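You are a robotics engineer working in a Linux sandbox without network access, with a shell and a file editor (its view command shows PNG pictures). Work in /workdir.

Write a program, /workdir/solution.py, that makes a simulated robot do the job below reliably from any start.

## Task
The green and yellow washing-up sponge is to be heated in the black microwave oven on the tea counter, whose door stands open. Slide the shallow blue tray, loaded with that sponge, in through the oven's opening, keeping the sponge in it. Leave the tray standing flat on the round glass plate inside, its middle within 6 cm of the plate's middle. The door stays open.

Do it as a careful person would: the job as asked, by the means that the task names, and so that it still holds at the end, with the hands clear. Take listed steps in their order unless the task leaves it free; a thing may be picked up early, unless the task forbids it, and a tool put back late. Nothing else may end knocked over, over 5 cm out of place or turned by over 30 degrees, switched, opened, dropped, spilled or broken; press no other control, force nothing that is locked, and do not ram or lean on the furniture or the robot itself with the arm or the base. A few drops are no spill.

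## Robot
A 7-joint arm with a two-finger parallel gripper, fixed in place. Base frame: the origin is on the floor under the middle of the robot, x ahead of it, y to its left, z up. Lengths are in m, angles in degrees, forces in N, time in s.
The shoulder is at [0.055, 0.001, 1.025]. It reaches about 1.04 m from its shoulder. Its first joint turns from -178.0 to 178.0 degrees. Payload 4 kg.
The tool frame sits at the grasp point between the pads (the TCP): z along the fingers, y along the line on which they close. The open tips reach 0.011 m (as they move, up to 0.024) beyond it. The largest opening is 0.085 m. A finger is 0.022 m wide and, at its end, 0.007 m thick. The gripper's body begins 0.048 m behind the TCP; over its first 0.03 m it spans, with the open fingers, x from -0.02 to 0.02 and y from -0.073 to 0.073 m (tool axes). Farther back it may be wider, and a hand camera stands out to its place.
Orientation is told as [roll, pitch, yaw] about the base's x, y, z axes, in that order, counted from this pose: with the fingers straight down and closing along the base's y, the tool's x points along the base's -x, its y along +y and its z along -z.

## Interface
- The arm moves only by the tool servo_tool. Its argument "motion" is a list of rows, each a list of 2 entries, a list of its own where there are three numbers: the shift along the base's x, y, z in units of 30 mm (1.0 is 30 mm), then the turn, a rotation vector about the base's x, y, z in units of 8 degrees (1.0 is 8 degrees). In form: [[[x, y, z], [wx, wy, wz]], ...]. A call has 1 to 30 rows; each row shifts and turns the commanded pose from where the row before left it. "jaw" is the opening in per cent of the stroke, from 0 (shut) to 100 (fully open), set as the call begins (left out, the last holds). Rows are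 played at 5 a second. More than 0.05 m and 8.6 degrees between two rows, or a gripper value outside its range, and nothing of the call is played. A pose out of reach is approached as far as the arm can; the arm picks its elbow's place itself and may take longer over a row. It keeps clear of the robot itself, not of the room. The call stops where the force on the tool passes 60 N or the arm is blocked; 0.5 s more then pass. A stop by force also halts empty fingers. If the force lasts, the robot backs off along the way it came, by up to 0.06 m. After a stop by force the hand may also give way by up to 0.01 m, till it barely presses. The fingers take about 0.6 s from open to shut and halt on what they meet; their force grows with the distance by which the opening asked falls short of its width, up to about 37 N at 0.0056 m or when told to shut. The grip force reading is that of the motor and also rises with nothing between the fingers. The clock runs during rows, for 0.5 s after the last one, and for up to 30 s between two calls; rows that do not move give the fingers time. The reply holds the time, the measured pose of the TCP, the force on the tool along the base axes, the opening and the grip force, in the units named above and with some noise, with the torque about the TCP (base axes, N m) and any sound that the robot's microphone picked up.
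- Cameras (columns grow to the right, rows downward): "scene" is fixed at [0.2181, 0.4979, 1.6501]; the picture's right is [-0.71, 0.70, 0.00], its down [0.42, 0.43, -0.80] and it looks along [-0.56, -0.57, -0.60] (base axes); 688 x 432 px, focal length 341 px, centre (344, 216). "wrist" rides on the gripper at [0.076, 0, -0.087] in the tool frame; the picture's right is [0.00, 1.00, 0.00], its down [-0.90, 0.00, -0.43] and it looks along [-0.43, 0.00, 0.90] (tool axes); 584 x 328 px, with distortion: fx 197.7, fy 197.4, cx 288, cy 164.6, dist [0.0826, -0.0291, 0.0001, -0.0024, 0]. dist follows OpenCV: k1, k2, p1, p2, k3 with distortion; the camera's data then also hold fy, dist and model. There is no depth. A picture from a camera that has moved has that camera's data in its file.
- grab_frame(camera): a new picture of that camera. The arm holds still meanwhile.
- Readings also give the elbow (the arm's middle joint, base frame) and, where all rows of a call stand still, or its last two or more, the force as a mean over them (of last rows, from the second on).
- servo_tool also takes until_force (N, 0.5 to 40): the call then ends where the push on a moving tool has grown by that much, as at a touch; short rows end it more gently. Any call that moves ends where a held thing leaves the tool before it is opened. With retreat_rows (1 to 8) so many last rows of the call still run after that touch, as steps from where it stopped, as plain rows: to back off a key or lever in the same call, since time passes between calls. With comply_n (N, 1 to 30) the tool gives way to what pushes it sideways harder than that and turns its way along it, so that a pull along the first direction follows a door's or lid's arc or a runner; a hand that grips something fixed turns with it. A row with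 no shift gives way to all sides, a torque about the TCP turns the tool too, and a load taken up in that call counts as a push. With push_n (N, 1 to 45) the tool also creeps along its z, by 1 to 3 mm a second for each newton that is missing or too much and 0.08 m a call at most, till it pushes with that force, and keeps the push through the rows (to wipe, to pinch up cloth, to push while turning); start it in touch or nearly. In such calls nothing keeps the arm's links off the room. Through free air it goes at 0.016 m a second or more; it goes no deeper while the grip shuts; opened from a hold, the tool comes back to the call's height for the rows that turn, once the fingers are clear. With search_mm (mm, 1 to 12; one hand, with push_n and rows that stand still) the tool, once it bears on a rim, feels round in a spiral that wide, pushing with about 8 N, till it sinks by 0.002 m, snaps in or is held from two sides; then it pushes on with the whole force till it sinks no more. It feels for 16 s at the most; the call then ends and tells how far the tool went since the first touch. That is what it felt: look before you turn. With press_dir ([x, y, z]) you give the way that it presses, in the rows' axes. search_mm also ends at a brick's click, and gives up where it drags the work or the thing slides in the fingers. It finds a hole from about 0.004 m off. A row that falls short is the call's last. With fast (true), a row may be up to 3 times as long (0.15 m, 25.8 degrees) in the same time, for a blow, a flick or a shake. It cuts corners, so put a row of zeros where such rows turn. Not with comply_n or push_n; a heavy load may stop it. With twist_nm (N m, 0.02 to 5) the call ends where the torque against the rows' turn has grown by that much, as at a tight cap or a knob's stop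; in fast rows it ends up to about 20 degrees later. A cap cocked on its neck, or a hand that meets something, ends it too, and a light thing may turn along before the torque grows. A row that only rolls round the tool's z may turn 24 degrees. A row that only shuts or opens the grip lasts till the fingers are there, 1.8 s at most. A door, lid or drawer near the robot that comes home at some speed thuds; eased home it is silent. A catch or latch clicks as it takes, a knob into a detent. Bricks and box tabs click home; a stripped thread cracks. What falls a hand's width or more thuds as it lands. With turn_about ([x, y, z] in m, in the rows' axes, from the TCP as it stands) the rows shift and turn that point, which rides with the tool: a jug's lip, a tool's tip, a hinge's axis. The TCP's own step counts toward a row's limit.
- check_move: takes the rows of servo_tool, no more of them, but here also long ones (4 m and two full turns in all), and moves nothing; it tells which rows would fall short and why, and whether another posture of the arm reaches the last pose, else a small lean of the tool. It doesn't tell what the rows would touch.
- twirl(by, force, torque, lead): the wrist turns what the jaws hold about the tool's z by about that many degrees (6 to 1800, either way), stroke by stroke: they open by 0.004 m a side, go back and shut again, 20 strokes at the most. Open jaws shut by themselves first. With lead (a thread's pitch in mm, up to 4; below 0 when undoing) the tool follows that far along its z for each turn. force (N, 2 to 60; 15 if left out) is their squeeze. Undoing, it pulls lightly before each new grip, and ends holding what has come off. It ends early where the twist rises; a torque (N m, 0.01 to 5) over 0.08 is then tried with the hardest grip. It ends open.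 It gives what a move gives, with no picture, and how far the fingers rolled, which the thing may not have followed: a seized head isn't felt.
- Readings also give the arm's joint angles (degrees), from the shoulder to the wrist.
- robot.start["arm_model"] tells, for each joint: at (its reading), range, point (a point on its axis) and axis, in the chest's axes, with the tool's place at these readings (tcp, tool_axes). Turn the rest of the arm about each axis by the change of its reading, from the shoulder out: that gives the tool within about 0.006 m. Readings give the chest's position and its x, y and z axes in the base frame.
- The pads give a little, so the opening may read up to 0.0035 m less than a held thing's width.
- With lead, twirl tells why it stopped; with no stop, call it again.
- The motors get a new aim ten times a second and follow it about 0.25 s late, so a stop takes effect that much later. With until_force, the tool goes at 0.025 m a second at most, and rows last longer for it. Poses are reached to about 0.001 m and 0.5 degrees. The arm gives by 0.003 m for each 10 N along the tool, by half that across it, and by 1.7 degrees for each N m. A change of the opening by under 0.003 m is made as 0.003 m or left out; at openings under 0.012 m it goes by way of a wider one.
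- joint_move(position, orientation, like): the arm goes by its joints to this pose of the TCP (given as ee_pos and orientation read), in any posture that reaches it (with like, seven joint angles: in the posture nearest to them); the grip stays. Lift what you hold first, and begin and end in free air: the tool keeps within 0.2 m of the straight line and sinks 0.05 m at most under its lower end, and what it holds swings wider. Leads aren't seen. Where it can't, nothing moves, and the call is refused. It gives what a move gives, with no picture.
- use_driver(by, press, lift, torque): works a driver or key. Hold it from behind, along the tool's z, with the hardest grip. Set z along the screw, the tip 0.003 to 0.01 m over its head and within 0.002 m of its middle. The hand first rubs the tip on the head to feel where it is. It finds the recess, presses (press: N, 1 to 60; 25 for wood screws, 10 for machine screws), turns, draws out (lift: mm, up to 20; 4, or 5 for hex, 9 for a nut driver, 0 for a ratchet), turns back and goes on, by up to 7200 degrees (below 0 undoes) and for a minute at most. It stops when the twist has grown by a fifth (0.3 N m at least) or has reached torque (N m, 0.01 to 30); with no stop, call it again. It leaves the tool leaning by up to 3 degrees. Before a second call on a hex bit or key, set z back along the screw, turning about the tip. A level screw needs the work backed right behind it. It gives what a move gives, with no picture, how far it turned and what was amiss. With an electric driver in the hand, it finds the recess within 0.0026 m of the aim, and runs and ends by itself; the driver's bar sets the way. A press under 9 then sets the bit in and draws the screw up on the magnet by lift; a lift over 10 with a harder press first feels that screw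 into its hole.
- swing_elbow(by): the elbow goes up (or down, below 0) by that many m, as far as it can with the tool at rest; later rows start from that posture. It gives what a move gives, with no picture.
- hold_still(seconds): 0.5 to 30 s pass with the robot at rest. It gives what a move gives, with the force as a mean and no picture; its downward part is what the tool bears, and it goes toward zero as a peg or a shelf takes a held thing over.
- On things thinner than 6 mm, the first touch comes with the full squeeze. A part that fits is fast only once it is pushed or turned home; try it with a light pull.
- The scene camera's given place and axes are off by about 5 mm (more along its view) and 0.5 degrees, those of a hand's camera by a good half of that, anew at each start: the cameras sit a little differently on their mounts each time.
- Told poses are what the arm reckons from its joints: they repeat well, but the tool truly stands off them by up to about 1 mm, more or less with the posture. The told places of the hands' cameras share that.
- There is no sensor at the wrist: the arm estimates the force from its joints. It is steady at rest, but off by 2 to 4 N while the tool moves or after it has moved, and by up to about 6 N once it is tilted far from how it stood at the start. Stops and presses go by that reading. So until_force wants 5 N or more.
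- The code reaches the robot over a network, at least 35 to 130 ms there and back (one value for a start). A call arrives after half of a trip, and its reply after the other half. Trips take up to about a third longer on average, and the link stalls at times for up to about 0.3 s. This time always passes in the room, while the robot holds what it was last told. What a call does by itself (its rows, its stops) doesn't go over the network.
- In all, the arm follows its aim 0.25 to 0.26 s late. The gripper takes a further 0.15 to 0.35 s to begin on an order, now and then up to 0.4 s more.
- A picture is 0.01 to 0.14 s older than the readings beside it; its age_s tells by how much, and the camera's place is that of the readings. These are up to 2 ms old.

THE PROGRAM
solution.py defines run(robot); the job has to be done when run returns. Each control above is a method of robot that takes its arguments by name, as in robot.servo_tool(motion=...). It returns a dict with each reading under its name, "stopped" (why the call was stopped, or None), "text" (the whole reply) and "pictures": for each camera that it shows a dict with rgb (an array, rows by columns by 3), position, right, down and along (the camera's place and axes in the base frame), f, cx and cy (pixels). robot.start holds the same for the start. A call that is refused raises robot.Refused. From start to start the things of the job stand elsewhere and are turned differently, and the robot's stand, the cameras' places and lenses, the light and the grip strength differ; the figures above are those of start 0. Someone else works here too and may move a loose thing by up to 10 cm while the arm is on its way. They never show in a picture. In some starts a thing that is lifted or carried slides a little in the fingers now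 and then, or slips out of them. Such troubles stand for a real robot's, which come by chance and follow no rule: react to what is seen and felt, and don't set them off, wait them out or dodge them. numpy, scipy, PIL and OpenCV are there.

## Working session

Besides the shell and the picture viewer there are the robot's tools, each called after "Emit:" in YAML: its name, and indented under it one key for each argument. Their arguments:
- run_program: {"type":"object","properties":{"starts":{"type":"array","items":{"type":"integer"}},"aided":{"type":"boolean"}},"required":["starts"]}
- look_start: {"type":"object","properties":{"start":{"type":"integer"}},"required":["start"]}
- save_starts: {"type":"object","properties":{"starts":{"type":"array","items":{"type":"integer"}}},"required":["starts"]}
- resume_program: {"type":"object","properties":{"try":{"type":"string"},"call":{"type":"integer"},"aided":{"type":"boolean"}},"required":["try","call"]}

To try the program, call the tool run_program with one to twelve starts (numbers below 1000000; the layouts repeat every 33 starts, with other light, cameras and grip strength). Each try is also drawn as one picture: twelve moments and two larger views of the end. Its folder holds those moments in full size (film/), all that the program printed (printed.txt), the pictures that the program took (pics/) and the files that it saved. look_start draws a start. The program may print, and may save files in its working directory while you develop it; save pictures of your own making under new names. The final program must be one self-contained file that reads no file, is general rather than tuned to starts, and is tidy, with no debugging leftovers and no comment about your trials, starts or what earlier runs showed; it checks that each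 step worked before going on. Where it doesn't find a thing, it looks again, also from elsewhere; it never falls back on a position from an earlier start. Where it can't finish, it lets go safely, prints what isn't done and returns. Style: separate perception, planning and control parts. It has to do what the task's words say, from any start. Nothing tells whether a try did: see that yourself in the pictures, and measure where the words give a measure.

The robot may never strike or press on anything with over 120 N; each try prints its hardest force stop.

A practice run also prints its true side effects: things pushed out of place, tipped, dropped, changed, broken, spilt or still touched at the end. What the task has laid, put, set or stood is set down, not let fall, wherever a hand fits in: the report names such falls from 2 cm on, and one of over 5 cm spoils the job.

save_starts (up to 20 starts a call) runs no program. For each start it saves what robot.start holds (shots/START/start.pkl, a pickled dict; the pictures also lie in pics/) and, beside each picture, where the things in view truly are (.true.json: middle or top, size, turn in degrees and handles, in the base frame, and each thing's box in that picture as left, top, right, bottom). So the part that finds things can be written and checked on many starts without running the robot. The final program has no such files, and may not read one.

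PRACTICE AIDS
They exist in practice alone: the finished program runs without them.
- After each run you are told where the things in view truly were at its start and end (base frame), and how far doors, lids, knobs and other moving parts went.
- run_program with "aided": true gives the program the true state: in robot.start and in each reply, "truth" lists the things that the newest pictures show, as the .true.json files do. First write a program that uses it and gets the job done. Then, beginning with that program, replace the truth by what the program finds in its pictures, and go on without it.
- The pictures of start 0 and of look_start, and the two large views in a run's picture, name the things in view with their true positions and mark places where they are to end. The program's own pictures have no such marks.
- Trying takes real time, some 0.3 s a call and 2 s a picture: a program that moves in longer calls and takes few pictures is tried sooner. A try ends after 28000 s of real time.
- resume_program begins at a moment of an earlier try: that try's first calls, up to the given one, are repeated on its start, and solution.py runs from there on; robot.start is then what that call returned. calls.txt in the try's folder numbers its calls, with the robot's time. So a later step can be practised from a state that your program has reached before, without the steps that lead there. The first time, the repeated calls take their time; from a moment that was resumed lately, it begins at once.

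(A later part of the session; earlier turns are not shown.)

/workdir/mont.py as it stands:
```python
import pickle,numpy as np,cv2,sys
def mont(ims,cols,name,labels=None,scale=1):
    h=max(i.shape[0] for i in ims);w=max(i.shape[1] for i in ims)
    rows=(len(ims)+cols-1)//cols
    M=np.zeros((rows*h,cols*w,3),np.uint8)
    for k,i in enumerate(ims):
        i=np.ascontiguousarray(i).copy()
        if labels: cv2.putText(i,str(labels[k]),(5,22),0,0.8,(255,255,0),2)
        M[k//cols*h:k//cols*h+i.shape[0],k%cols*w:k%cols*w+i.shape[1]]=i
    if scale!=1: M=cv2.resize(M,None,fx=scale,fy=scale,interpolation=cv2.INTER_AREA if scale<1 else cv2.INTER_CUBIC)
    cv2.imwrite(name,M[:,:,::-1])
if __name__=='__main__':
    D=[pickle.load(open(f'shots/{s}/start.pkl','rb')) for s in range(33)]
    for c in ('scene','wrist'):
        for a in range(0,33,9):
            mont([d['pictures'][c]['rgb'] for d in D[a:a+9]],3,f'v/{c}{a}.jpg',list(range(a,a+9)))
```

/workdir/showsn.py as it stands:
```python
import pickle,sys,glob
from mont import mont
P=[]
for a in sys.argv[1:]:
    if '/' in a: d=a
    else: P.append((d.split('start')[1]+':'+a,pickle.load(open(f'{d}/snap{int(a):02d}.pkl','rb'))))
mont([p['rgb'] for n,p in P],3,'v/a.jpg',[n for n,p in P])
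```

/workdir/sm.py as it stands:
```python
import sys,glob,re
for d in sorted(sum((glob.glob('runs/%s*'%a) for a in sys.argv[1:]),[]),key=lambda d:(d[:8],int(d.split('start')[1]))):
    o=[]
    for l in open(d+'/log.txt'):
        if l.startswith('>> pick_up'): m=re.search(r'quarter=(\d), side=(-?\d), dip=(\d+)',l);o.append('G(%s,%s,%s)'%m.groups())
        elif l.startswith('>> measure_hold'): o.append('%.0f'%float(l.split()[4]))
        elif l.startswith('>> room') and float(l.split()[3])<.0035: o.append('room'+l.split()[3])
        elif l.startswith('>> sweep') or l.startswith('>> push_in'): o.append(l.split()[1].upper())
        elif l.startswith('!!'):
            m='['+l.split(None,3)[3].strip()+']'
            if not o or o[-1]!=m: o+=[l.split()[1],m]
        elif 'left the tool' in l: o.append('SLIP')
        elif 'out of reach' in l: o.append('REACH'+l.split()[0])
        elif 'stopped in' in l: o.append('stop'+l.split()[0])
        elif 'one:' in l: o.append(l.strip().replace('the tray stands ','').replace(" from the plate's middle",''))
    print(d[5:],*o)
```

View /workdir/runs/016_start205/film.png

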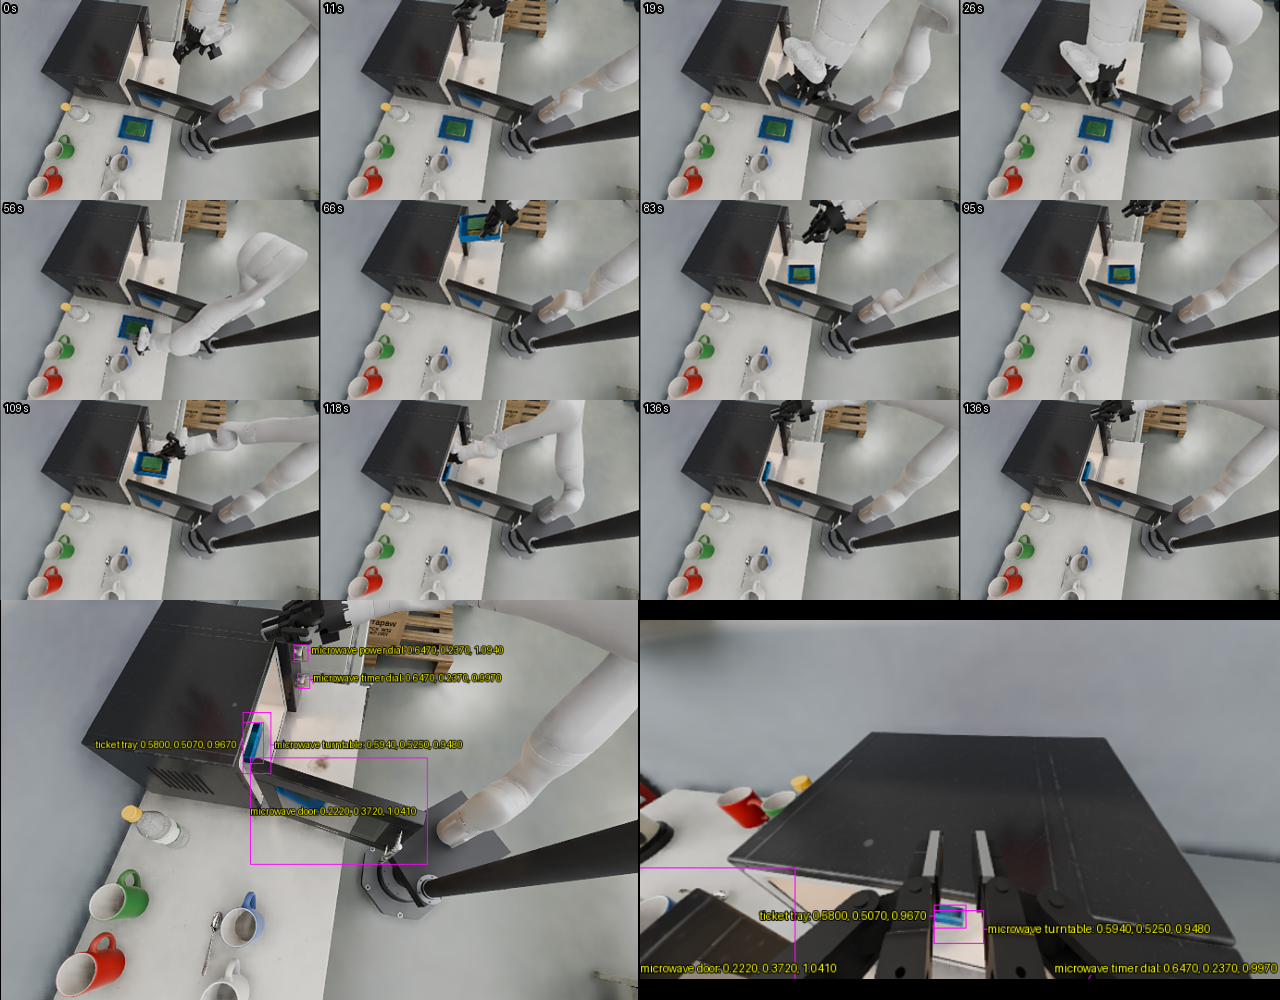

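Emit:
run_program:
  starts: [209,210,211,212,213,214,215,216,217,218,219]

```text
start 209: the program ran to its end; ended at 86 s after 36 calls; force stops 0; side effects: none; picture: runs/017_start209/film.png
truly, at the start (base frame, m): ticket tray middle [0.395, -0.436, 0.915], turned -95.0 degrees; microwave plate top [0.066, -0.748, 0.952], turned 175.0 degrees; microwave door middle [0.29, -0.413, 1.041], turned to 100.0 degrees (shut 0.0, open 100.0); counter sponge middle [0.395, -0.436, 0.92]; mug middle [0.543, -0.468, 0.947], turned 175.0 degrees
truly, at the end (base frame, m): ticket tray middle [0.067, -0.724, 0.967], turned -95.0 degrees; microwave door middle [0.29, -0.413, 1.041], turned to 100.0 degrees (shut 0.0, open 100.0); microwave power dial middle [-0.139, -0.537, 1.094], turned to 180.0 degrees (shut 0.0, open 180.0); counter sponge middle [0.07, -0.725, 0.972]; lid middle [0.353, -0.827, 1.11], turned -95.0 degrees; microwave turntable middle [0.066, -0.748, 0.948], turned to 0.0 degrees (shut 0.0, open 90.0); microwave timer dial middle [-0.139, -0.537, 0.997], turned to -0.0 degrees (shut 0.0, open 300.0); water bottle middle [0.353, -0.827, 1.006], turned -95.0 degrees
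truly, parts that move: microwave door turns from 0 (shut) to 100 (open) degrees: 100 at the start, 100 to 100 on the way, 100 at the end; microwave power dial turns from 0 (shut) to 180 (open) degrees: 180 at the start, 180 to 180 on the way, 180 at the end; microwave timer dial turns from 0 (shut) to 300 (open) degrees: -0 at the start, -0 to -0 on the way, -0 at the end; microwave turntable turns from 0 (shut) to 90 (open) degrees: 0 at the start, 0 to 0 on the way, 0 at the end

start 210: the program ran to its end; ended at 81 s after 36 calls; force stops 0; side effects: none; picture: runs/017_start210/film.png
truly, at the start (base frame, m): ticket tray middle [0.657, -0.458, 0.915], turned -88.0 degrees; microwave plate top [0.363, -0.706, 0.952], turned -178.0 degrees; microwave door middle [0.547, -0.348, 1.041], turned to 100.0 degrees (shut 0.0, open 100.0)
truly, at the end (base frame, m): ticket tray middle [0.361, -0.68, 0.967], turned -88.0 degrees; microwave door middle [0.547, -0.348, 1.041], turned to 100.0 degrees (shut 0.0, open 100.0); microwave power dial middle [0.135, -0.52, 1.094], turned to 180.0 degrees (shut 0.0, open 180.0); counter sponge middle [0.363, -0.68, 0.972]; microwave timer dial middle [0.135, -0.52, 0.997], turned to -0.0 degrees (shut 0.0, open 300.0); microwave turntable middle [0.363, -0.706, 0.948], turned to 0.0 degrees (shut 0.0, open 90.0); lid middle [0.657, -0.752, 1.11], turned -88.0 degrees
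truly, parts that move: microwave door turns from 0 (shut) to 100 (open) degrees: 100 at the start, 100 to 100 on the way, 100 at the end; microwave power dial turns from 0 (shut) to 180 (open) degrees: 180 at the start, 180 to 180 on the way, 180 at the end; microwave timer dial turns from 0 (shut) to 300 (open) degrees: -0 at the start, -0 to -0 on the way, -0 at the end; microwave turntable turns from 0 (shut) to 90 (open) degrees: 0 at the start, 0 to 0 on the way, 0 at the end

start 211: the program ran to its end; ended at 89 s after 36 calls; force stops 0; side effects: none; picture: runs/017_start211/film.png
truly, at the start (base frame, m): ticket tray middle [0.306, -0.428, 0.915], turned -89.0 degrees; microwave plate top [0.007, -0.766, 0.952], turned -179.0 degrees; microwave door middle [0.199, -0.413, 1.041], turned to 100.0 degrees (shut 0.0, open 100.0); microwave power dial middle [-0.216, -0.576, 1.094], turned to 180.0 degrees (shut 0.0, open 180.0); microwave timer dial middle [-0.216, -0.576, 0.997], turned to -0.0 degrees (shut 0.0, open 300.0); counter sponge middle [0.306, -0.428, 0.92]; microwave turntable middle [0.007, -0.766, 0.948], turned to 0.0 degrees (shut 0.0, open 90.0)
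truly, at the end (base frame, m): ticket tray middle [0.006, -0.74, 0.967], turned -89.0 degrees; microwave power dial middle [-0.216, -0.576, 1.094], turned to 180.0 degrees (shut 0.0, open 180.0); microwave door middle [0.199, -0.413, 1.041], turned to 100.0 degrees (shut 0.0, open 100.0); counter sponge middle [0.006, -0.74, 0.972]; microwave timer dial middle [-0.216, -0.576, 0.997], turned to -0.0 degrees (shut 0.0, open 300.0); microwave turntable middle [0.007, -0.766, 0.948], turned to 0.0 degrees (shut 0.0, open 90.0); lid middle [0.3, -0.819, 1.11], turned -89.0 degrees
truly, parts that move: microwave door turns from 0 (shut) to 100 (open) degrees: 100 at the start, 100 to 100 on the way, 100 at the end; microwave power dial turns from 0 (shut) to 180 (open) degrees: 180 at the start, 180 to 180 on the way, 180 at the end; microwave timer dial turns from 0 (shut) to 300 (open) degrees: -0 at the start, -0 to -0 on the way, -0 at the end; microwave turntable turns from 0 (shut) to 90 (open) degrees: 0 at the start, 0 to 0 on the way, 0 at the end

start 212: the program ran to its end; ended at 86 s after 36 calls; force stops 0; side effects: none; picture: runs/017_start212/film.png
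truly, at the start (base frame, m): ticket tray middle [0.311, -0.465, 0.915], turned -87.0 degrees; microwave plate top [0.024, -0.806, 0.952], turned -177.0 degrees; microwave door middle [0.204, -0.446, 1.041], turned to 100.0 degrees (shut 0.0, open 100.0); counter sponge middle [0.311, -0.465, 0.92]; mug middle [0.462, -0.478, 0.947], turned -177.0 degrees
truly, at the end (base frame, m): ticket tray middle [0.021, -0.781, 0.967], turned -87.0 degrees; microwave door middle [0.204, -0.446, 1.041], turned to 100.0 degrees (shut 0.0, open 100.0); microwave power dial middle [-0.206, -0.624, 1.094], turned to 180.0 degrees (shut 0.0, open 180.0); counter sponge middle [0.022, -0.782, 0.972]; lid middle [0.319, -0.849, 1.11], turned -87.0 degrees; microwave turntable middle [0.024, -0.806, 0.948], turned to 0.0 degrees (shut 0.0, open 90.0); microwave timer dial middle [-0.206, -0.624, 0.997], turned to -0.0 degrees (shut 0.0, open 300.0); water bottle middle [0.319, -0.849, 1.006], turned -87.0 degrees
truly, parts that move: microwave door turns from 0 (shut) to 100 (open) degrees: 100 at the start, 100 to 100 on the way, 100 at the end; microwave power dial turns from 0 (shut) to 180 (open) degrees: 180 at the start, 180 to 180 on the way, 180 at the end; microwave timer dial turns from 0 (shut) to 300 (open) degrees: -0 at the start, -0 to -0 on the way, -0 at the end; microwave turntable turns from 0 (shut) to 90 (open) degrees: 0 at the start, 0 to 0 on the way, 0 at the end

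start 213: the program ran to its end; ended at 124 s after 54 calls; force stops 0; side effects: none; picture: runs/017_start213/film.png
truly, at the start (base frame, m): ticket tray middle [0.52, 0.273, 0.915], turned -5.0 degrees; microwave plate top [0.824, -0.06, 0.952], turned -95.0 degrees; microwave power dial middle [0.612, -0.262, 1.094], turned to 180.0 degrees (shut 0.0, open 180.0); microwave timer dial middle [0.612, -0.262, 0.997], turned to -0.0 degrees (shut 0.0, open 300.0); microwave door middle [0.493, 0.169, 1.041], turned to 100.0 degrees (shut 0.0, open 100.0)
truly, at the end (base frame, m): ticket tray middle [0.8, -0.057, 0.967], turned -5.0 degrees; microwave door middle [0.493, 0.169, 1.041], turned to 100.0 degrees (shut 0.0, open 100.0); microwave power dial middle [0.612, -0.262, 1.094], turned to 180.0 degrees (shut 0.0, open 180.0); counter sponge middle [0.801, -0.057, 0.972]; microwave turntable middle [0.824, -0.06, 0.948], turned to 0.0 degrees (shut 0.0, open 90.0); lid middle [0.908, 0.226, 1.11], turned -5.0 degrees; microwave timer dial middle [0.612, -0.262, 0.997], turned to -0.0 degrees (shut 0.0, open 300.0); water bottle middle [0.908, 0.226, 1.006], turned -5.0 degrees
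truly, parts that move: microwave power dial turns from 0 (shut) to 180 (open) degrees: 180 at the start, 180 to 180 on the way, 180 at the end; microwave timer dial turns from 0 (shut) to 300 (open) degrees: -0 at the start, -0 to -0 on the way, -0 at the end; microwave door turns from 0 (shut) to 100 (open) degrees: 100 at the start, 100 to 100 on the way, 100 at the end; microwave turntable turns from 0 (shut) to 90 (open) degrees: 0 at the start, 0 to 0 on the way, 0 at the end

start 214: the program ran to its end; ended at 85 s after 36 calls; force stops 0; side effects: none; picture: runs/017_start214/film.png
truly, at the start (base frame, m): ticket tray middle [0.527, -0.398, 0.915], turned -85.0 degrees; microwave plate top [0.256, -0.753, 0.952], turned -175.0 degrees; microwave power dial middle [0.018, -0.581, 1.094], turned to 180.0 degrees (shut 0.0, open 180.0); microwave timer dial middle [0.018, -0.581, 0.997], turned to -0.0 degrees (shut 0.0, open 300.0); microwave door middle [0.419, -0.385, 1.041], turned to 100.0 degrees (shut 0.0, open 100.0)
truly, at the end (base frame, m): ticket tray middle [0.252, -0.729, 0.967], turned -85.0 degrees; microwave door middle [0.419, -0.385, 1.041], turned to 100.0 degrees (shut 0.0, open 100.0); microwave power dial middle [0.018, -0.581, 1.094], turned to 180.0 degrees (shut 0.0, open 180.0); counter sponge middle [0.253, -0.728, 0.972]; microwave turntable middle [0.256, -0.753, 0.948], turned to 0.0 degrees (shut 0.0, open 90.0); lid middle [0.553, -0.782, 1.11], turned -85.0 degrees; microwave timer dial middle [0.018, -0.581, 0.997], turned to -0.0 degrees (shut 0.0, open 300.0); water bottle middle [0.553, -0.782, 1.006], turned -85.0 degrees
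truly, parts that move: microwave power dial turns from 0 (shut) to 180 (open) degrees: 180 at the start, 180 to 180 on the way, 180 at the end; microwave timer dial turns from 0 (shut) to 300 (open) degrees: -0 at the start, -0 to -0 on the way, -0 at the end; microwave door turns from 0 (shut) to 100 (open) degrees: 100 at the start, 100 to 100 on the way, 100 at the end; microwave turntable turns from 0 (shut) to 90 (open) degrees: 0 at the start, 0 to 0 on the way, 0 at the end

start 215: the program ran to its end; ended at 81 s after 36 calls; force stops 0; side effects: none; picture: runs/017_start215/film.png
truly, at the start (base frame, m): ticket tray middle [0.281, -0.522, 0.915], turned -90.0 degrees; microwave plate top [-0.021, -0.749, 0.952], turned -180.0 degrees; microwave door middle [0.174, -0.397, 1.041], turned to 100.0 degrees (shut 0.0, open 100.0); counter sponge middle [0.281, -0.522, 0.92]; microwave turntable middle [-0.021, -0.749, 0.948], turned to 0.0 degrees (shut 0.0, open 90.0)
truly, at the end (base frame, m): ticket tray middle [-0.022, -0.711, 0.967], turned 0.0 degrees; microwave power dial middle [-0.243, -0.557, 1.094], turned to 180.0 degrees (shut 0.0, open 180.0); microwave timer dial middle [-0.243, -0.557, 0.997], turned to -0.0 degrees (shut 0.0, open 300.0); counter sponge middle [-0.019, -0.714, 0.972]; microwave door middle [0.174, -0.397, 1.041], turned to 100.0 degrees (shut 0.0, open 100.0); microwave turntable middle [-0.021, -0.749, 0.948], turned to -0.1 degrees (shut 0.0, open 90.0)
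truly, parts that move: microwave door turns from 0 (shut) to 100 (open) degrees: 100 at the start, 100 to 100 on the way, 100 at the end; microwave turntable turns from 0 (shut) to 90 (open) degrees: 0 at the start, -0.1 to 0 on the way, -0.1 at the end; microwave power dial turns from 0 (shut) to 180 (open) degrees: 180 at the start, 180 to 180 on the way, 180 at the end; microwave timer dial turns from 0 (shut) to 300 (open) degrees: -0 at the start, -0 to -0 on the way, -0 at the end

start 216: the program ran to its end; ended at 86 s after 36 calls; force stops 0; side effects: none; picture: runs/017_start216/film.png
truly, at the start (base frame, m): ticket tray middle [0.395, -0.475, 0.915], turned -87.0 degrees; microwave plate top [0.062, -0.767, 0.952], turned -177.0 degrees; microwave door middle [0.239, -0.406, 1.041], turned to 100.0 degrees (shut 0.0, open 100.0); counter sponge middle [0.395, -0.475, 0.92]; mug middle [0.546, -0.487, 0.947], turned -177.0 degrees
truly, at the end (base frame, m): ticket tray middle [0.06, -0.742, 0.967], turned -87.0 degrees; microwave door middle [0.239, -0.406, 1.041], turned to 100.0 degrees (shut 0.0, open 100.0); microwave power dial middle [-0.17, -0.587, 1.094], turned to 180.0 degrees (shut 0.0, open 180.0); counter sponge middle [0.06, -0.742, 0.972]; microwave turntable middle [0.062, -0.767, 0.948], turned to 0.0 degrees (shut 0.0, open 90.0); microwave timer dial middle [-0.17, -0.587, 0.997], turned to -0.0 degrees (shut 0.0, open 300.0); lid middle [0.357, -0.808, 1.11], turned -87.0 degrees; water bottle middle [0.357, -0.808, 1.006], turned -87.0 degrees
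truly, parts that move: microwave door turns from 0 (shut) to 100 (open) degrees: 100 at the start, 100 to 100 on the way, 100 at the end; microwave power dial turns from 0 (shut) to 180 (open) degrees: 180 at the start, 180 to 180 on the way, 180 at the end; microwave timer dial turns from 0 (shut) to 300 (open) degrees: -0 at the start, -0 to -0 on the way, -0 at the end; kettle switch turns from 0 (shut) to 14 (open) degrees: 0 at the start, 0 to 0 on the way, 0 at the end; microwave turntable turns from 0 (shut) to 90 (open) degrees: 0 at the start, 0 to 0 on the way, 0 at the end

start 217: the program ran to its end; ended at 82 s after 36 calls; force stops 0; side effects: none; picture: runs/017_start217/film.png
truly, at the start (base frame, m): ticket tray middle [0.471, -0.483, 0.915], turned -96.0 degrees; microwave plate top [0.136, -0.753, 0.952], turned 174.0 degrees; microwave power dial middle [-0.062, -0.537, 1.094], turned to 180.0 degrees (shut 0.0, open 180.0); microwave timer dial middle [-0.062, -0.537, 0.997], turned to -0.0 degrees (shut 0.0, open 300.0); microwave door middle [0.37, -0.426, 1.041], turned to 100.0 degrees (shut 0.0, open 100.0)
truly, at the end (base frame, m): ticket tray middle [0.138, -0.727, 0.967], turned -96.0 degrees; microwave door middle [0.37, -0.426, 1.041], turned to 100.0 degrees (shut 0.0, open 100.0); microwave power dial middle [-0.062, -0.537, 1.094], turned to 180.0 degrees (shut 0.0, open 180.0); counter sponge middle [0.13, -0.729, 0.972]; microwave turntable middle [0.136, -0.753, 0.948], turned to -0.0 degrees (shut 0.0, open 90.0); lid middle [0.42, -0.842, 1.11], turned -96.0 degrees; microwave timer dial middle [-0.062, -0.537, 0.997], turned to -0.0 degrees (shut 0.0, open 300.0); water bottle middle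 [0.42, -0.842, 1.006], turned -96.0 degrees
truly, parts that move: microwave power dial turns from 0 (shut) to 180 (open) degrees: 180 at the start, 180 to 180 on the way, 180 at the end; microwave timer dial turns from 0 (shut) to 300 (open) degrees: -0 at the start, -0 to -0 on the way, -0 at the end; microwave door turns from 0 (shut) to 100 (open) degrees: 100 at the start, 100 to 100 on the way, 100 at the end; microwave turntable turns from 0 (shut) to 90 (open) degrees: 0 at the start, 0 to 0 on the way, -0 at the end

start 218: the program ran to its end; ended at 81 s after 35 calls; force stops 0; side effects: none; picture: runs/017_start218/film.png
truly, at the start (base frame, m): ticket tray middle [0.332, -0.461, 0.915], turned -89.0 degrees; microwave plate top [0.036, -0.798, 0.952], turned -179.0 degrees; microwave door middle [0.226, -0.443, 1.041], turned to 100.0 degrees (shut 0.0, open 100.0); counter sponge middle [0.332, -0.461, 0.92]; microwave power dial middle [-0.188, -0.61, 1.094], turned to 180.0 degrees (shut 0.0, open 180.0); microwave timer dial middle [-0.188, -0.61, 0.997], turned to -0.0 degrees (shut 0.0, open 300.0)
truly, at the end (base frame, m): ticket tray middle [0.035, -0.774, 0.967], turned -89.0 degrees; microwave door middle [0.226, -0.443, 1.041], turned to 100.0 degrees (shut 0.0, open 100.0); microwave power dial middle [-0.188, -0.61, 1.094], turned to 180.0 degrees (shut 0.0, open 180.0); counter sponge middle [0.03, -0.776, 0.972]; microwave turntable middle [0.036, -0.798, 0.948], turned to -0.0 degrees (shut 0.0, open 90.0); lid middle [0.33, -0.849, 1.11], turned -89.0 degrees; microwave timer dial middle [-0.188, -0.61, 0.997], turned to -0.0 degrees (shut 0.0, open 300.0); water bottle middle [0.33, -0.849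, 1.006], turned -89.0 degrees
truly, parts that move: microwave door turns from 0 (shut) to 100 (open) degrees: 100 at the start, 100 to 100 on the way, 100 at the end; microwave power dial turns from 0 (shut) to 180 (open) degrees: 180 at the start, 180 to 180 on the way, 180 at the end; microwave timer dial turns from 0 (shut) to 300 (open) degrees: -0 at the start, -0 to -0 on the way, -0 at the end; microwave turntable turns from 0 (shut) to 90 (open) degrees: 0 at the start, 0 to 0 on the way, -0 at the end

start 219: the program ran to its end; ended at 91 s after 38 calls; force stops 0; side effects: none; picture: runs/017_start219/film.png
truly, at the start (base frame, m): ticket tray middle [0.458, -0.457, 0.915], turned -85.0 degrees; microwave plate top [0.122, -0.759, 0.952], turned -175.0 degrees; microwave door middle [0.289, -0.393, 1.041], turned to 100.0 degrees (shut 0.0, open 100.0); counter sponge middle [0.458, -0.457, 0.92]
truly, at the end (base frame, m): ticket tray middle [0.119, -0.734, 0.967], turned -85.0 degrees; microwave door middle [0.289, -0.393, 1.041], turned to 100.0 degrees (shut 0.0, open 100.0); microwave power dial middle [-0.114, -0.585, 1.094], turned to 180.0 degrees (shut 0.0, open 180.0); counter sponge middle [0.12, -0.735, 0.972]; lid middle [0.418, -0.792, 1.11], turned -85.0 degrees; microwave turntable middle [0.122, -0.759, 0.948], turned to -0.0 degrees (shut 0.0, open 90.0); microwave timer dial middle [-0.114, -0.585, 0.997], turned to -0.0 degrees (shut 0.0, open 300.0); water bottle middle [0.418, -0.792, 1.006], turned -85.0 degrees
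truly, parts that move: microwave door turns from 0 (shut) to 100 (open) degrees: 100 at the start, 100 to 100 on the way, 100 at the end; microwave power dial turns from 0 (shut) to 180 (open) degrees: 180 at the start, 180 to 180 on the way, 180 at the end; microwave timer dial turns from 0 (shut) to 300 (open) degrees: -0 at the start, -0 to -0 on the way, -0 at the end; kettle switch turns from 0 (shut) to 14 (open) degrees: 0 at the start, 0 to 0 on the way, 0 at the end; microwave turntable turns from 0 (shut) to 90 (open) degrees: 0 at the start, 0 to 0 on the way, -0 at the end
```

```bash
cd /workdir && python sm.py 017
```

```text
017_start209 1 G(0,1,29) 3 6 8 Done: 2.3 cm.
017_start210 -0 G(0,1,29) 3 6 8 Done: 2.5 cm.
017_start211 -0 G(0,1,29) -3 1 2 Done: 2.5 cm.
017_start212 -0 G(0,1,29) 1 4 5 Done: 2.4 cm.
017_start213 SLIP SLIP SLIP 0 G(0,1,29) 4 8 9 Done: 2.4 cm.
017_start214 0 G(0,1,29) -3 1 2 Done: 2.4 cm.
017_start215 -1 G(3,-1,29) -1 -1 -1 Done: 3.9 cm.
017_start216 0 G(0,1,29) -3 1 2 Done: 2.4 cm.
017_start217 0 G(0,1,29) 3 6 11 Done: 2.5 cm.
017_start218 1 G(0,1,29) 8 12 12 Done: 2.5 cm.
017_start219 -1 G(0,1,29) -4 0 1 Done: 2.4 cm.
```

```bash
cd /workdir && sed -n '/>> descend/,/>> pick_up/p' runs/017_start213/log.txt | sed 's/ q \[.*\] F / F /' | cut -c1-150 | grep -v "^  #.. servo 4 t.*w 0.016"; python showsn.py runs/017_start213 8 9 10 11 12 13
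```

```text
>> descend 17.2s 
  #19 snap08 wrist
>> confirm_tray 5.1s at [-0.1547  0.1221 -0.0001] yaw 0.0 tilt 0.0 sp [-2.  2.] 0 
  #20 servo 11 t 52.0 [0.4977, 0.3321, 0.9283] F [1.2, 3.4, -0.6] w 0.0163 0.0  
  #21 servo 4 t 53.8 [0.4978, 0.332, 0.9283] F [0.1, 3.5, -0.2] w 0.0036 28.3  
  #22 servo 6 t 55.5 [0.497, 0.3322, 0.9668] F [0.6, 2.2, -1.2] w 0.0 26.2 stopped in row 6: the held thing left the tool; the commanded pose is now t
  #24 servo 3 t 58.5 [0.4975, 0.3353, 0.967] F [0.1, 0.9, 0.3] w 0.0168 0.1  
>> set_down 2.8s 
  #25 snap09 wrist
>> confirm_tray 1.9s at [-0.1549  0.1238 -0.0001] yaw 0.6 tilt 0.0 sp [-2.  4.] 0 
  #26 servo 12 t 62.8 [0.4967, 0.3337, 0.9286] F [-0.2, 4.1, -0.2] w 0.0168 0.0  
  #27 servo 4 t 64.6 [0.4968, 0.3336, 0.9287] F [0.2, 3.8, 0.5] w 0.0036 28.2  
  #28 servo 6 t 66.3 [0.4972, 0.3328, 0.9665] F [0.1, 0.9, 0.6] w 0.0 25.6 stopped in row 6: the held thing left the tool; the commanded pose is now t
  #30 servo 3 t 69.2 [0.4976, 0.3357, 0.9666] F [1.0, 0.8, -0.7] w 0.0168 0.1  
>> set_down 2.8s 
  #31 snap10 wrist
>> confirm_tray 1.9s at [-0.1547  0.1243 -0.    ] yaw 1.3 tilt 0.0 sp [-2.  0.] -3 
  #32 servo 12 t 73.5 [0.4962, 0.3347, 0.9282] F [0.1, 3.8, 0.6] w 0.0168 0.0  
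  #33 servo 4 t 75.5 [0.4961, 0.3349, 0.9294] F [0.5, 3.8, 0.3] w 0.0036 27.6  
  #34 servo 6 t 77.2 [0.4971, 0.3312, 0.9662] F [0.1, 1.2, 0.4] w 0.0 25.5 stopped in row 6: the held thing left the tool; the commanded pose is now t
  #36 servo 3 t 80.2 [0.4975, 0.3346, 0.9661] F [1.1, 1.9, 0.0] w 0.0168 0.1  
>> set_down 3.0s 
  #37 snap11 wrist
>> confirm_tray 1.9s at [-0.1543  0.1236 -0.0001] yaw 1.6 tilt 0.0 sp [-2. -2.] -3 
  #38 servo 12 t 84.5 [0.4963, 0.3336, 0.9291] F [0.2, 2.0, 0.8] w 0.0168 0.1  
  #39 servo 4 t 86.5 [0.4963, 0.3336, 0.9291] F [0.3, 2.1, 1.1] w 0.0036 27.9  
  #40 servo 6 t 88.3 [0.4971, 0.3322, 0.9673] F [0.8, 2.5, -2.9] w 0.0036 28.3  
  #41 snap12 wrist
>> measure_hold 1.1s slide 0.2 [ 0.2 -0.  -0. ] at [-0.1553  0.121   0.0385] yaw -0.3 tilt 0.2
>> pick_up 86.5s Grip(quarter=0, side=1, dip=29.0, along=np.float64(-0.028000000000000004))
```

View /workdir/v/a.jpg

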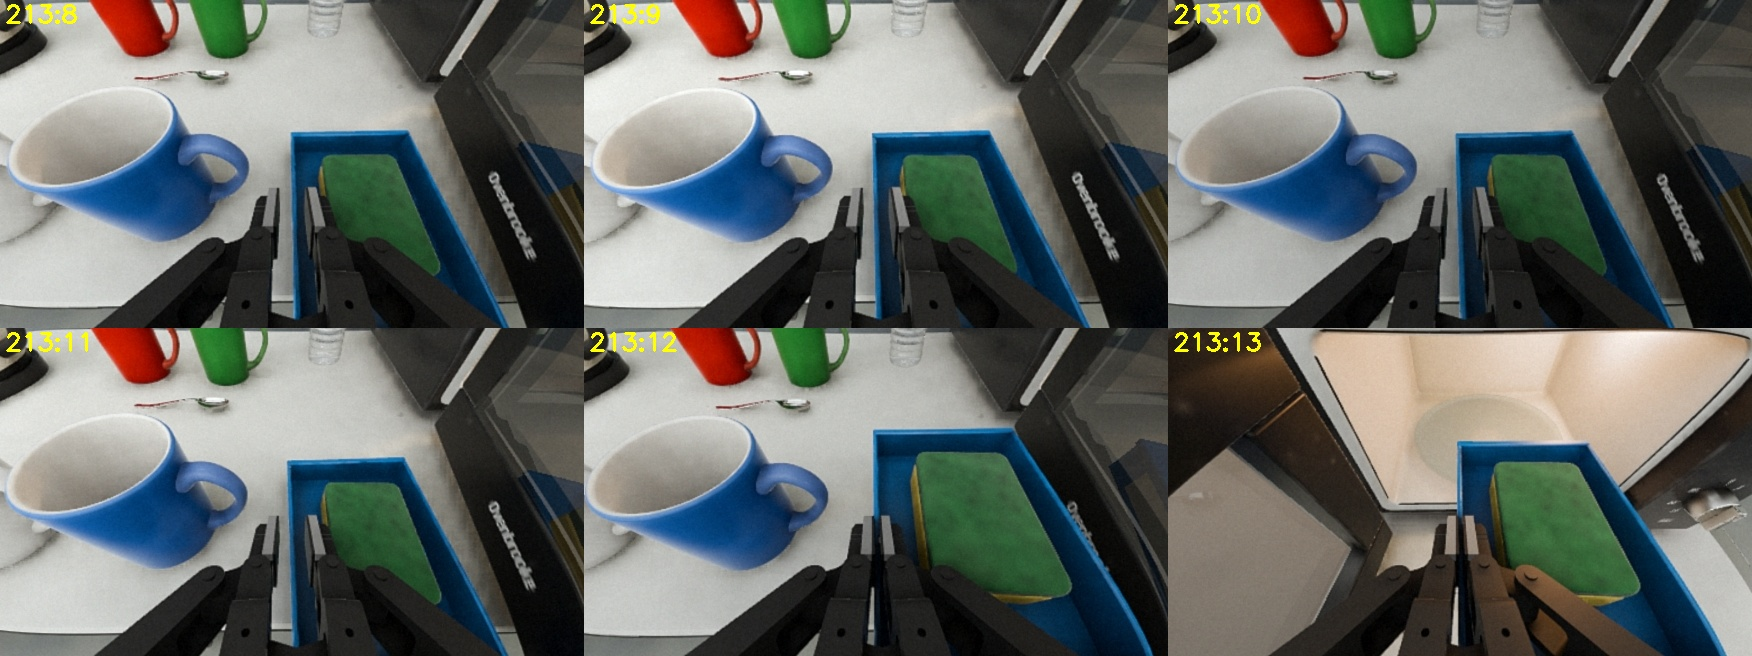

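Emit:
run_program:
  starts: [220,221,222,223,224,225,226,227,228,229,230]

```text
start 220: the program ran to its end; ended at 82 s after 35 calls; force stops 0; side effects: none; picture: runs/018_start220/film.png
truly, at the start (base frame, m): ticket tray middle [0.623, -0.08, 0.915], turned -38.0 degrees; microwave plate top [0.624, -0.519, 0.952], turned -128.0 degrees; microwave power dial middle [0.335, -0.572, 1.094], turned to 180.0 degrees (shut 0.0, open 180.0); microwave door middle [0.471, -0.147, 1.041], turned to 100.0 degrees (shut 0.0, open 100.0); microwave timer dial middle [0.335, -0.572, 0.997], turned to -0.0 degrees (shut 0.0, open 300.0)
truly, at the end (base frame, m): ticket tray middle [0.605, -0.503, 0.967], turned -39.0 degrees; microwave power dial middle [0.335, -0.572, 1.094], turned to 180.0 degrees (shut 0.0, open 180.0); microwave door middle [0.471, -0.147, 1.041], turned to 100.0 degrees (shut 0.0, open 100.0); counter sponge middle [0.6, -0.51, 0.972]; microwave timer dial middle [0.335, -0.572, 0.997], turned to -0.0 degrees (shut 0.0, open 300.0); microwave turntable middle [0.624, -0.519, 0.948], turned to 0.0 degrees (shut 0.0, open 90.0); lid middle [0.85, -0.325, 1.11], turned -38.0 degrees
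truly, parts that move: microwave power dial turns from 0 (shut) to 180 (open) degrees: 180 at the start, 180 to 180 on the way, 180 at the end; microwave door turns from 0 (shut) to 100 (open) degrees: 100 at the start, 100 to 100 on the way, 100 at the end; microwave timer dial turns from 0 (shut) to 300 (open) degrees: -0 at the start, -0 to -0 on the way, -0 at the end; kettle switch turns from 0 (shut) to 14 (open) degrees: 0 at the start, 0 to 0 on the way, 0 at the end; microwave turntable turns from 0 (shut) to 90 (open) degrees: 0 at the start, 0 to 0 on the way, 0 at the end

start 221: the program ran to its end; ended at 90 s after 41 calls; force stops 0; side effects: none; picture: runs/018_start221/film.png
truly, at the start (base frame, m): ticket tray middle [0.422, -0.566, 0.915], turned -94.0 degrees; microwave plate top [0.105, -0.766, 0.952], turned 176.0 degrees; microwave door middle [0.325, -0.428, 1.041], turned to 100.0 degrees (shut 0.0, open 100.0); counter sponge middle [0.422, -0.566, 0.92]
truly, at the end (base frame, m): ticket tray middle [0.104, -0.75, 0.967], turned -94.0 degrees; microwave power dial middle [-0.102, -0.558, 1.094], turned to 180.0 degrees (shut 0.0, open 180.0); microwave door middle [0.325, -0.428, 1.041], turned to 100.0 degrees (shut 0.0, open 100.0); microwave timer dial middle [-0.102, -0.558, 0.997], turned to -0.0 degrees (shut 0.0, open 300.0); counter sponge middle [0.109, -0.748, 0.972]; microwave turntable middle [0.105, -0.766, 0.948], turned to -0.0 degrees (shut 0.0, open 90.0); lid middle [0.393, -0.842, 1.11], turned -94.0 degrees
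truly, parts that move: microwave door turns from 0 (shut) to 100 (open) degrees: 100 at the start, 100 to 100 on the way, 100 at the end; microwave power dial turns from 0 (shut) to 180 (open) degrees: 180 at the start, 180 to 180 on the way, 180 at the end; microwave timer dial turns from 0 (shut) to 300 (open) degrees: -0 at the start, -0 to -0 on the way, -0 at the end; microwave turntable turns from 0 (shut) to 90 (open) degrees: 0 at the start, 0 to 0 on the way, -0 at the end

start 222: the program ran to its end; ended at 134 s after 53 calls; force stops 0; side effects: none; picture: runs/018_start222/film.png
truly, at the start (base frame, m): ticket tray middle [0.015, 0.706, 0.915], turned 44.0 degrees; microwave door middle [0.06, 0.548, 1.041], turned to 100.0 degrees (shut 0.0, open 100.0); counter sponge middle [0.015, 0.706, 0.92]
truly, at the end (base frame, m): ticket tray middle [0.432, 0.637, 0.967], turned 44.0 degrees; microwave power dial middle [0.465, 0.36, 1.094], turned to 180.0 degrees (shut 0.0, open 180.0); microwave turntable middle [0.448, 0.653, 0.948], turned to -0.0 degrees (shut 0.0, open 90.0); microwave door middle [0.06, 0.548, 1.041], turned to 100.0 degrees (shut 0.0, open 100.0); lid middle [0.284, 0.902, 1.11], turned 44.0 degrees
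truly, parts that move: microwave door turns from 0 (shut) to 100 (open) degrees: 100 at the start, 100 to 100 on the way, 100 at the end; microwave power dial turns from 0 (shut) to 180 (open) degrees: 180 at the start, 180 to 180 on the way, 180 at the end; microwave timer dial turns from 0 (shut) to 300 (open) degrees: -0 at the start, -0 to -0 on the way, -0 at the end; microwave turntable turns from 0 (shut) to 90 (open) degrees: 0 at the start, 0 to 0 on the way, -0 at the end

start 223: the program ran to its end; ended at 97 s after 42 calls; force stops 0; side effects: none; picture: runs/018_start223/film.png
truly, at the start (base frame, m): ticket tray middle [0.321, -0.506, 0.915], turned -92.0 degrees; microwave plate top [0.008, -0.823, 0.952], turned 178.0 degrees; microwave door middle [0.216, -0.478, 1.041], turned to 100.0 degrees (shut 0.0, open 100.0); counter sponge middle [0.321, -0.506, 0.92]
truly, at the end (base frame, m): ticket tray middle [0.008, -0.798, 0.967], turned -92.0 degrees; microwave door middle [0.216, -0.478, 1.041], turned to 100.0 degrees (shut 0.0, open 100.0); microwave power dial middle [-0.206, -0.622, 1.094], turned to 180.0 degrees (shut 0.0, open 180.0); counter sponge middle [0.013, -0.798, 0.972]; lid middle [0.298, -0.889, 1.11], turned -92.0 degrees; microwave turntable middle [0.008, -0.823, 0.948], turned to 0.0 degrees (shut 0.0, open 90.0); microwave timer dial middle [-0.206, -0.622, 0.997], turned to -0.0 degrees (shut 0.0, open 300.0); water bottle middle [0.298, -0.889, 1.006], turned -92.0 degrees
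truly, parts that move: microwave door turns from 0 (shut) to 100 (open) degrees: 100 at the start, 100 to 100 on the way, 100 at the end; microwave power dial turns from 0 (shut) to 180 (open) degrees: 180 at the start, 180 to 180 on the way, 180 at the end; microwave timer dial turns from 0 (shut) to 300 (open) degrees: -0 at the start, -0 to -0 on the way, -0 at the end; microwave turntable turns from 0 (shut) to 90 (open) degrees: 0 at the start, 0 to 0 on the way, 0 at the end

start 224: the program ran to its end; ended at 82 s after 38 calls; force stops 0; side effects: none; picture: runs/018_start224/film.png
truly, at the start (base frame, m): ticket tray middle [0.625, -0.16, 0.915], turned -48.0 degrees; microwave power dial middle [0.242, -0.615, 1.094], turned to 180.0 degrees (shut 0.0, open 180.0); microwave timer dial middle [0.242, -0.615, 0.997], turned to -0.0 degrees (shut 0.0, open 300.0); microwave door middle [0.445, -0.218, 1.041], turned to 100.0 degrees (shut 0.0, open 100.0)
truly, at the end (base frame, m): ticket tray middle [0.518, -0.59, 0.967], turned -48.0 degrees; microwave door middle [0.445, -0.218, 1.041], turned to 100.0 degrees (shut 0.0, open 100.0); microwave power dial middle [0.242, -0.615, 1.094], turned to 180.0 degrees (shut 0.0, open 180.0); counter sponge middle [0.52, -0.59, 0.972]; microwave turntable middle [0.535, -0.61, 0.948], turned to -0.0 degrees (shut 0.0, open 90.0); lid middle [0.79, -0.456, 1.11], turned -48.0 degrees; microwave timer dial middle [0.242, -0.615, 0.997], turned to -0.0 degrees (shut 0.0, open 300.0); water bottle middle [0.79, -0.456, 1.006], turned -48.0 degrees
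truly, parts that move: microwave power dial turns from 0 (shut) to 180 (open) degrees: 180 at the start, 180 to 180 on the way, 180 at the end; microwave timer dial turns from 0 (shut) to 300 (open) degrees: -0 at the start, -0 to -0 on the way, -0 at the end; microwave door turns from 0 (shut) to 100 (open) degrees: 100 at the start, 100 to 100 on the way, 100 at the end; kettle switch turns from 0 (shut) to 14 (open) degrees: 0 at the start, 0 to 0 on the way, 0 at the end; microwave turntable turns from 0 (shut) to 90 (open) degrees: 0 at the start, 0 to 0 on the way, -0 at the end

start 225: the program ran to its end; ended at 135 s after 50 calls; force stops 0; side effects: none; picture: runs/018_start225/film.png
truly, at the start (base frame, m): ticket tray middle [0.123, 0.619, 0.915], turned 51.0 degrees; microwave door middle [0.135, 0.464, 1.041], turned to 100.0 degrees (shut 0.0, open 100.0); counter sponge middle [0.123, 0.619, 0.92]; mug middle [0.018, 0.728, 0.947], turned -39.0 degrees
truly, at the end (base frame, m): ticket tray middle [0.495, 0.597, 0.967], turned 51.0 degrees; microwave power dial middle [0.56, 0.327, 1.094], turned to 180.0 degrees (shut 0.0, open 180.0); microwave timer dial middle [0.56, 0.327, 0.997], turned to -0.0 degrees (shut 0.0, open 300.0); microwave turntable middle [0.508, 0.616, 0.948], turned to -0.0 degrees (shut 0.0, open 90.0); microwave door middle [0.135, 0.464, 1.041], turned to 100.0 degrees (shut 0.0, open 100.0)
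truly, parts that move: microwave door turns from 0 (shut) to 100 (open) degrees: 100 at the start, 100 to 100 on the way, 100 at the end; microwave power dial turns from 0 (shut) to 180 (open) degrees: 180 at the start, 180 to 180 on the way, 180 at the end; microwave timer dial turns from 0 (shut) to 300 (open) degrees: -0 at the start, -0 to -0 on the way, -0 at the end; microwave turntable turns from 0 (shut) to 90 (open) degrees: 0 at the start, 0 to 0 on the way, -0 at the end

start 226: the program ran to its end; ended at 82 s after 36 calls; force stops 0; side effects: none; picture: runs/018_start226/film.png
truly, at the start (base frame, m): ticket tray middle [0.309, -0.504, 0.915], turned -86.0 degrees; microwave plate top [-0.005, -0.799, 0.952], turned -176.0 degrees; microwave power dial middle [-0.239, -0.622, 1.094], turned to 180.0 degrees (shut 0.0, open 180.0); microwave timer dial middle [-0.239, -0.622, 0.997], turned to -0.0 degrees (shut 0.0, open 300.0); microwave door middle [0.167, -0.435, 1.041], turned to 100.0 degrees (shut 0.0, open 100.0)
truly, at the end (base frame, m): ticket tray middle [-0.008, -0.775, 0.967], turned -86.0 degrees; microwave door middle [0.167, -0.435, 1.041], turned to 100.0 degrees (shut 0.0, open 100.0); microwave power dial middle [-0.239, -0.622, 1.094], turned to 180.0 degrees (shut 0.0, open 180.0); counter sponge middle [-0.006, -0.776, 0.972]; microwave turntable middle [-0.005, -0.799, 0.948], turned to -0.0 degrees (shut 0.0, open 90.0); microwave timer dial middle [-0.239, -0.622, 0.997], turned to -0.0 degrees (shut 0.0, open 300.0); lid middle [0.291, -0.836, 1.11], turned -86.0 degrees; water bottle middle [0.291, -0.836, 1.006], turned -86.0 degrees
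truly, parts that move: microwave power dial turns from 0 (shut) to 180 (open) degrees: 180 at the start, 180 to 180 on the way, 180 at the end; microwave timer dial turns from 0 (shut) to 300 (open) degrees: -0 at the start, -0 to -0 on the way, -0 at the end; microwave door turns from 0 (shut) to 100 (open) degrees: 100 at the start, 100 to 100 on the way, 100 at the end; microwave turntable turns from 0 (shut) to 90 (open) degrees: 0 at the start, 0 to 0 on the way, -0 at the end

start 227: the program ran to its end; ended at 119 s after 50 calls; force stops 0; side effects: none; picture: runs/018_start227/film.png
truly, at the start (base frame, m): ticket tray middle [0.55, -0.479, 0.915], turned -94.0 degrees; microwave plate top [0.257, -0.731, 0.952], turned 176.0 degrees; microwave power dial middle [0.052, -0.521, 1.094], turned to 180.0 degrees (shut 0.0, open 180.0); microwave timer dial middle [0.052, -0.521, 0.997], turned to -0.0 degrees (shut 0.0, open 300.0); microwave door middle [0.48, -0.396, 1.041], turned to 100.0 degrees (shut 0.0, open 100.0)
truly, at the end (base frame, m): ticket tray middle [0.258, -0.704, 0.967], turned -95.0 degrees; microwave door middle [0.48, -0.396, 1.041], turned to 100.0 degrees (shut 0.0, open 100.0); microwave power dial middle [0.052, -0.521, 1.094], turned to 180.0 degrees (shut 0.0, open 180.0); counter sponge middle [0.258, -0.704, 0.972]; microwave timer dial middle [0.052, -0.521, 0.997], turned to -0.0 degrees (shut 0.0, open 300.0); microwave turntable middle [0.257, -0.731, 0.948], turned to 0.0 degrees (shut 0.0, open 90.0); lid middle [0.544, -0.81, 1.11], turned -94.0 degrees
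truly, parts that move: microwave power dial turns from 0 (shut) to 180 (open) degrees: 180 at the start, 180 to 180 on the way, 180 at the end; microwave timer dial turns from 0 (shut) to 300 (open) degrees: -0 at the start, -0 to -0 on the way, -0 at the end; microwave door turns from 0 (shut) to 100 (open) degrees: 100 at the start, 100 to 100 on the way, 100 at the end; microwave turntable turns from 0 (shut) to 90 (open) degrees: 0 at the start, 0 to 0 on the way, 0 at the end

start 228: the program ran to its end; ended at 89 s after 36 calls; force stops 0; side effects: none; picture: runs/018_start228/film.png
truly, at the start (base frame, m): ticket tray middle [0.603, -0.437, 0.915], turned -89.0 degrees; microwave plate top [0.255, -0.719, 0.952], turned -179.0 degrees; microwave power dial middle [0.029, -0.531, 1.094], turned to 180.0 degrees (shut 0.0, open 180.0); microwave timer dial middle [0.029, -0.531, 0.997], turned to -0.0 degrees (shut 0.0, open 300.0); microwave door middle [0.443, -0.363, 1.041], turned to 100.0 degrees (shut 0.0, open 100.0)
truly, at the end (base frame, m): ticket tray middle [0.255, -0.692, 0.967], turned -88.0 degrees; microwave door middle [0.443, -0.363, 1.041], turned to 100.0 degrees (shut 0.0, open 100.0); microwave power dial middle [0.029, -0.531, 1.094], turned to 180.0 degrees (shut 0.0, open 180.0); counter sponge middle [0.253, -0.696, 0.972]; microwave timer dial middle [0.029, -0.531, 0.997], turned to -0.0 degrees (shut 0.0, open 300.0); microwave turntable middle [0.255, -0.719, 0.948], turned to -0.0 degrees (shut 0.0, open 90.0); lid middle [0.549, -0.768, 1.11], turned -89.0 degrees
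truly, parts that move: microwave power dial turns from 0 (shut) to 180 (open) degrees: 180 at the start, 180 to 180 on the way, 180 at the end; microwave timer dial turns from 0 (shut) to 300 (open) degrees: -0 at the start, -0 to -0 on the way, -0 at the end; microwave door turns from 0 (shut) to 100 (open) degrees: 100 at the start, 100 to 100 on the way, 100 at the end; kettle switch turns from 0 (shut) to 14 (open) degrees: 0 at the start, 0 to 0 on the way, 0 at the end; microwave turntable turns from 0 (shut) to 90 (open) degrees: 0 at the start, 0 to 0 on the way, -0 at the end

start 229: the program ran to its end; ended at 80 s after 35 calls; force stops 0; side effects: none; picture: runs/018_start229/film.png
truly, at the start (base frame, m): ticket tray middle [0.357, -0.55, 0.915], turned -94.0 degrees; microwave plate top [0.037, -0.761, 0.952], turned 176.0 degrees; microwave power dial middle [-0.168, -0.551, 1.094], turned to 180.0 degrees (shut 0.0, open 180.0); microwave timer dial middle [-0.168, -0.551, 0.997], turned to -0.0 degrees (shut 0.0, open 300.0); microwave door middle [0.26, -0.426, 1.041], turned to 100.0 degrees (shut 0.0, open 100.0); microwave turntable middle [0.037, -0.761, 0.948], turned to 0.0 degrees (shut 0.0, open 90.0)
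truly, at the end (base frame, m): ticket tray middle [0.039, -0.736, 0.967], turned -95.0 degrees; microwave door middle [0.26, -0.426, 1.041], turned to 100.0 degrees (shut 0.0, open 100.0); microwave power dial middle [-0.168, -0.551, 1.094], turned to 180.0 degrees (shut 0.0, open 180.0); counter sponge middle [0.03, -0.735, 0.972]; lid middle [0.324, -0.84, 1.11], turned -94.0 degrees; microwave turntable middle [0.037, -0.761, 0.948], turned to 0.0 degrees (shut 0.0, open 90.0); microwave timer dial middle [-0.168, -0.551, 0.997], turned to -0.0 degrees (shut 0.0, open 300.0); water bottle middle [0.324, -0.84, 1.006], turned -94.0 degrees
truly, parts that move: microwave power dial turns from 0 (shut) to 180 (open) degrees: 180 at the start, 180 to 180 on the way, 180 at the end; microwave timer dial turns from 0 (shut) to 300 (open) degrees: -0 at the start, -0 to -0 on the way, -0 at the end; microwave door turns from 0 (shut) to 100 (open) degrees: 100 at the start, 100 to 100 on the way, 100 at the end; microwave turntable turns from 0 (shut) to 90 (open) degrees: 0 at the start, 0 to 0 on the way, 0 at the end

start 230: the program ran to its end; ended at 88 s after 36 calls; force stops 0; side effects: none; picture: runs/018_start230/film.png
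truly, at the start (base frame, m): ticket tray middle [0.51, -0.523, 0.915], turned -92.0 degrees; microwave plate top [0.198, -0.746, 0.952], turned 178.0 degrees; microwave door middle [0.409, -0.403, 1.041], turned to 100.0 degrees (shut 0.0, open 100.0); microwave power dial middle [-0.015, -0.544, 1.094], turned to 180.0 degrees (shut 0.0, open 180.0); microwave timer dial middle [-0.015, -0.544, 0.997], turned to -0.0 degrees (shut 0.0, open 300.0); counter sponge middle [0.51, -0.523, 0.92]; microwave turntable middle [0.198, -0.746, 0.948], turned to 0.0 degrees (shut 0.0, open 90.0)
truly, at the end (base frame, m): ticket tray middle [0.198, -0.722, 0.967], turned -92.0 degrees; microwave door middle [0.409, -0.403, 1.041], turned to 100.0 degrees (shut 0.0, open 100.0); microwave power dial middle [-0.015, -0.544, 1.094], turned to 180.0 degrees (shut 0.0, open 180.0); counter sponge middle [0.195, -0.72, 0.972]; microwave turntable middle [0.198, -0.746, 0.948], turned to -0.0 degrees (shut 0.0, open 90.0); microwave timer dial middle [-0.015, -0.544, 0.997], turned to -0.0 degrees (shut 0.0, open 300.0); lid middle [0.488, -0.814, 1.11], turned -92.0 degrees
truly, parts that move: microwave door turns from 0 (shut) to 100 (open) degrees: 100 at the start, 100 to 100 on the way, 100 at the end; microwave power dial turns from 0 (shut) to 180 (open) degrees: 180 at the start, 180 to 180 on the way, 180 at the end; microwave timer dial turns from 0 (shut) to 300 (open) degrees: -0 at the start, -0 to -0 on the way, -0 at the end; microwave turntable turns from 0 (shut) to 90 (open) degrees: 0 at the start, 0 to 0 on the way, -0 at the end
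```

```bash
cd /workdir && python sm.py 018
```

```text
018_start220 -1 G(0,1,29) 7 10 11 Done: 2.4 cm.
018_start221 3 G(0,1,29) 10 14 room-0.0008 room-0.0012 room-0.0015 room-0.0019 room-0.0008 14 PUSH_IN Done: 1.8 cm.
018_start222 REACH#1 -0 G(1,1,75) 1 -1 G(0,-1,29) -0 -1 -1 Done: 2.2 cm.
018_start223 SLIP -1 G(0,1,29) 6 10 12 Done: 2.4 cm.
018_start224 0 G(0,1,29) -2 1 2 Done: 2.5 cm.
018_start225 0 G(0,1,62) -7 1 G(0,-1,29) 0 0 -0 Done: 2.2 cm.
018_start226 -1 G(0,1,29) -4 0 2 Done: 2.3 cm.
018_start227 -3 G(1,1,88) 1 -2 G(0,1,29) 2 5 6 Done: 2.4 cm.
018_start228 -1 G(0,1,29) -4 0 1 Done: 2.6 cm.
018_start229 0 G(0,1,29) 7 13 14 Done: 2.5 cm.
018_start230 2 G(0,1,29) 5 8 10 Done: 2.3 cm.
```

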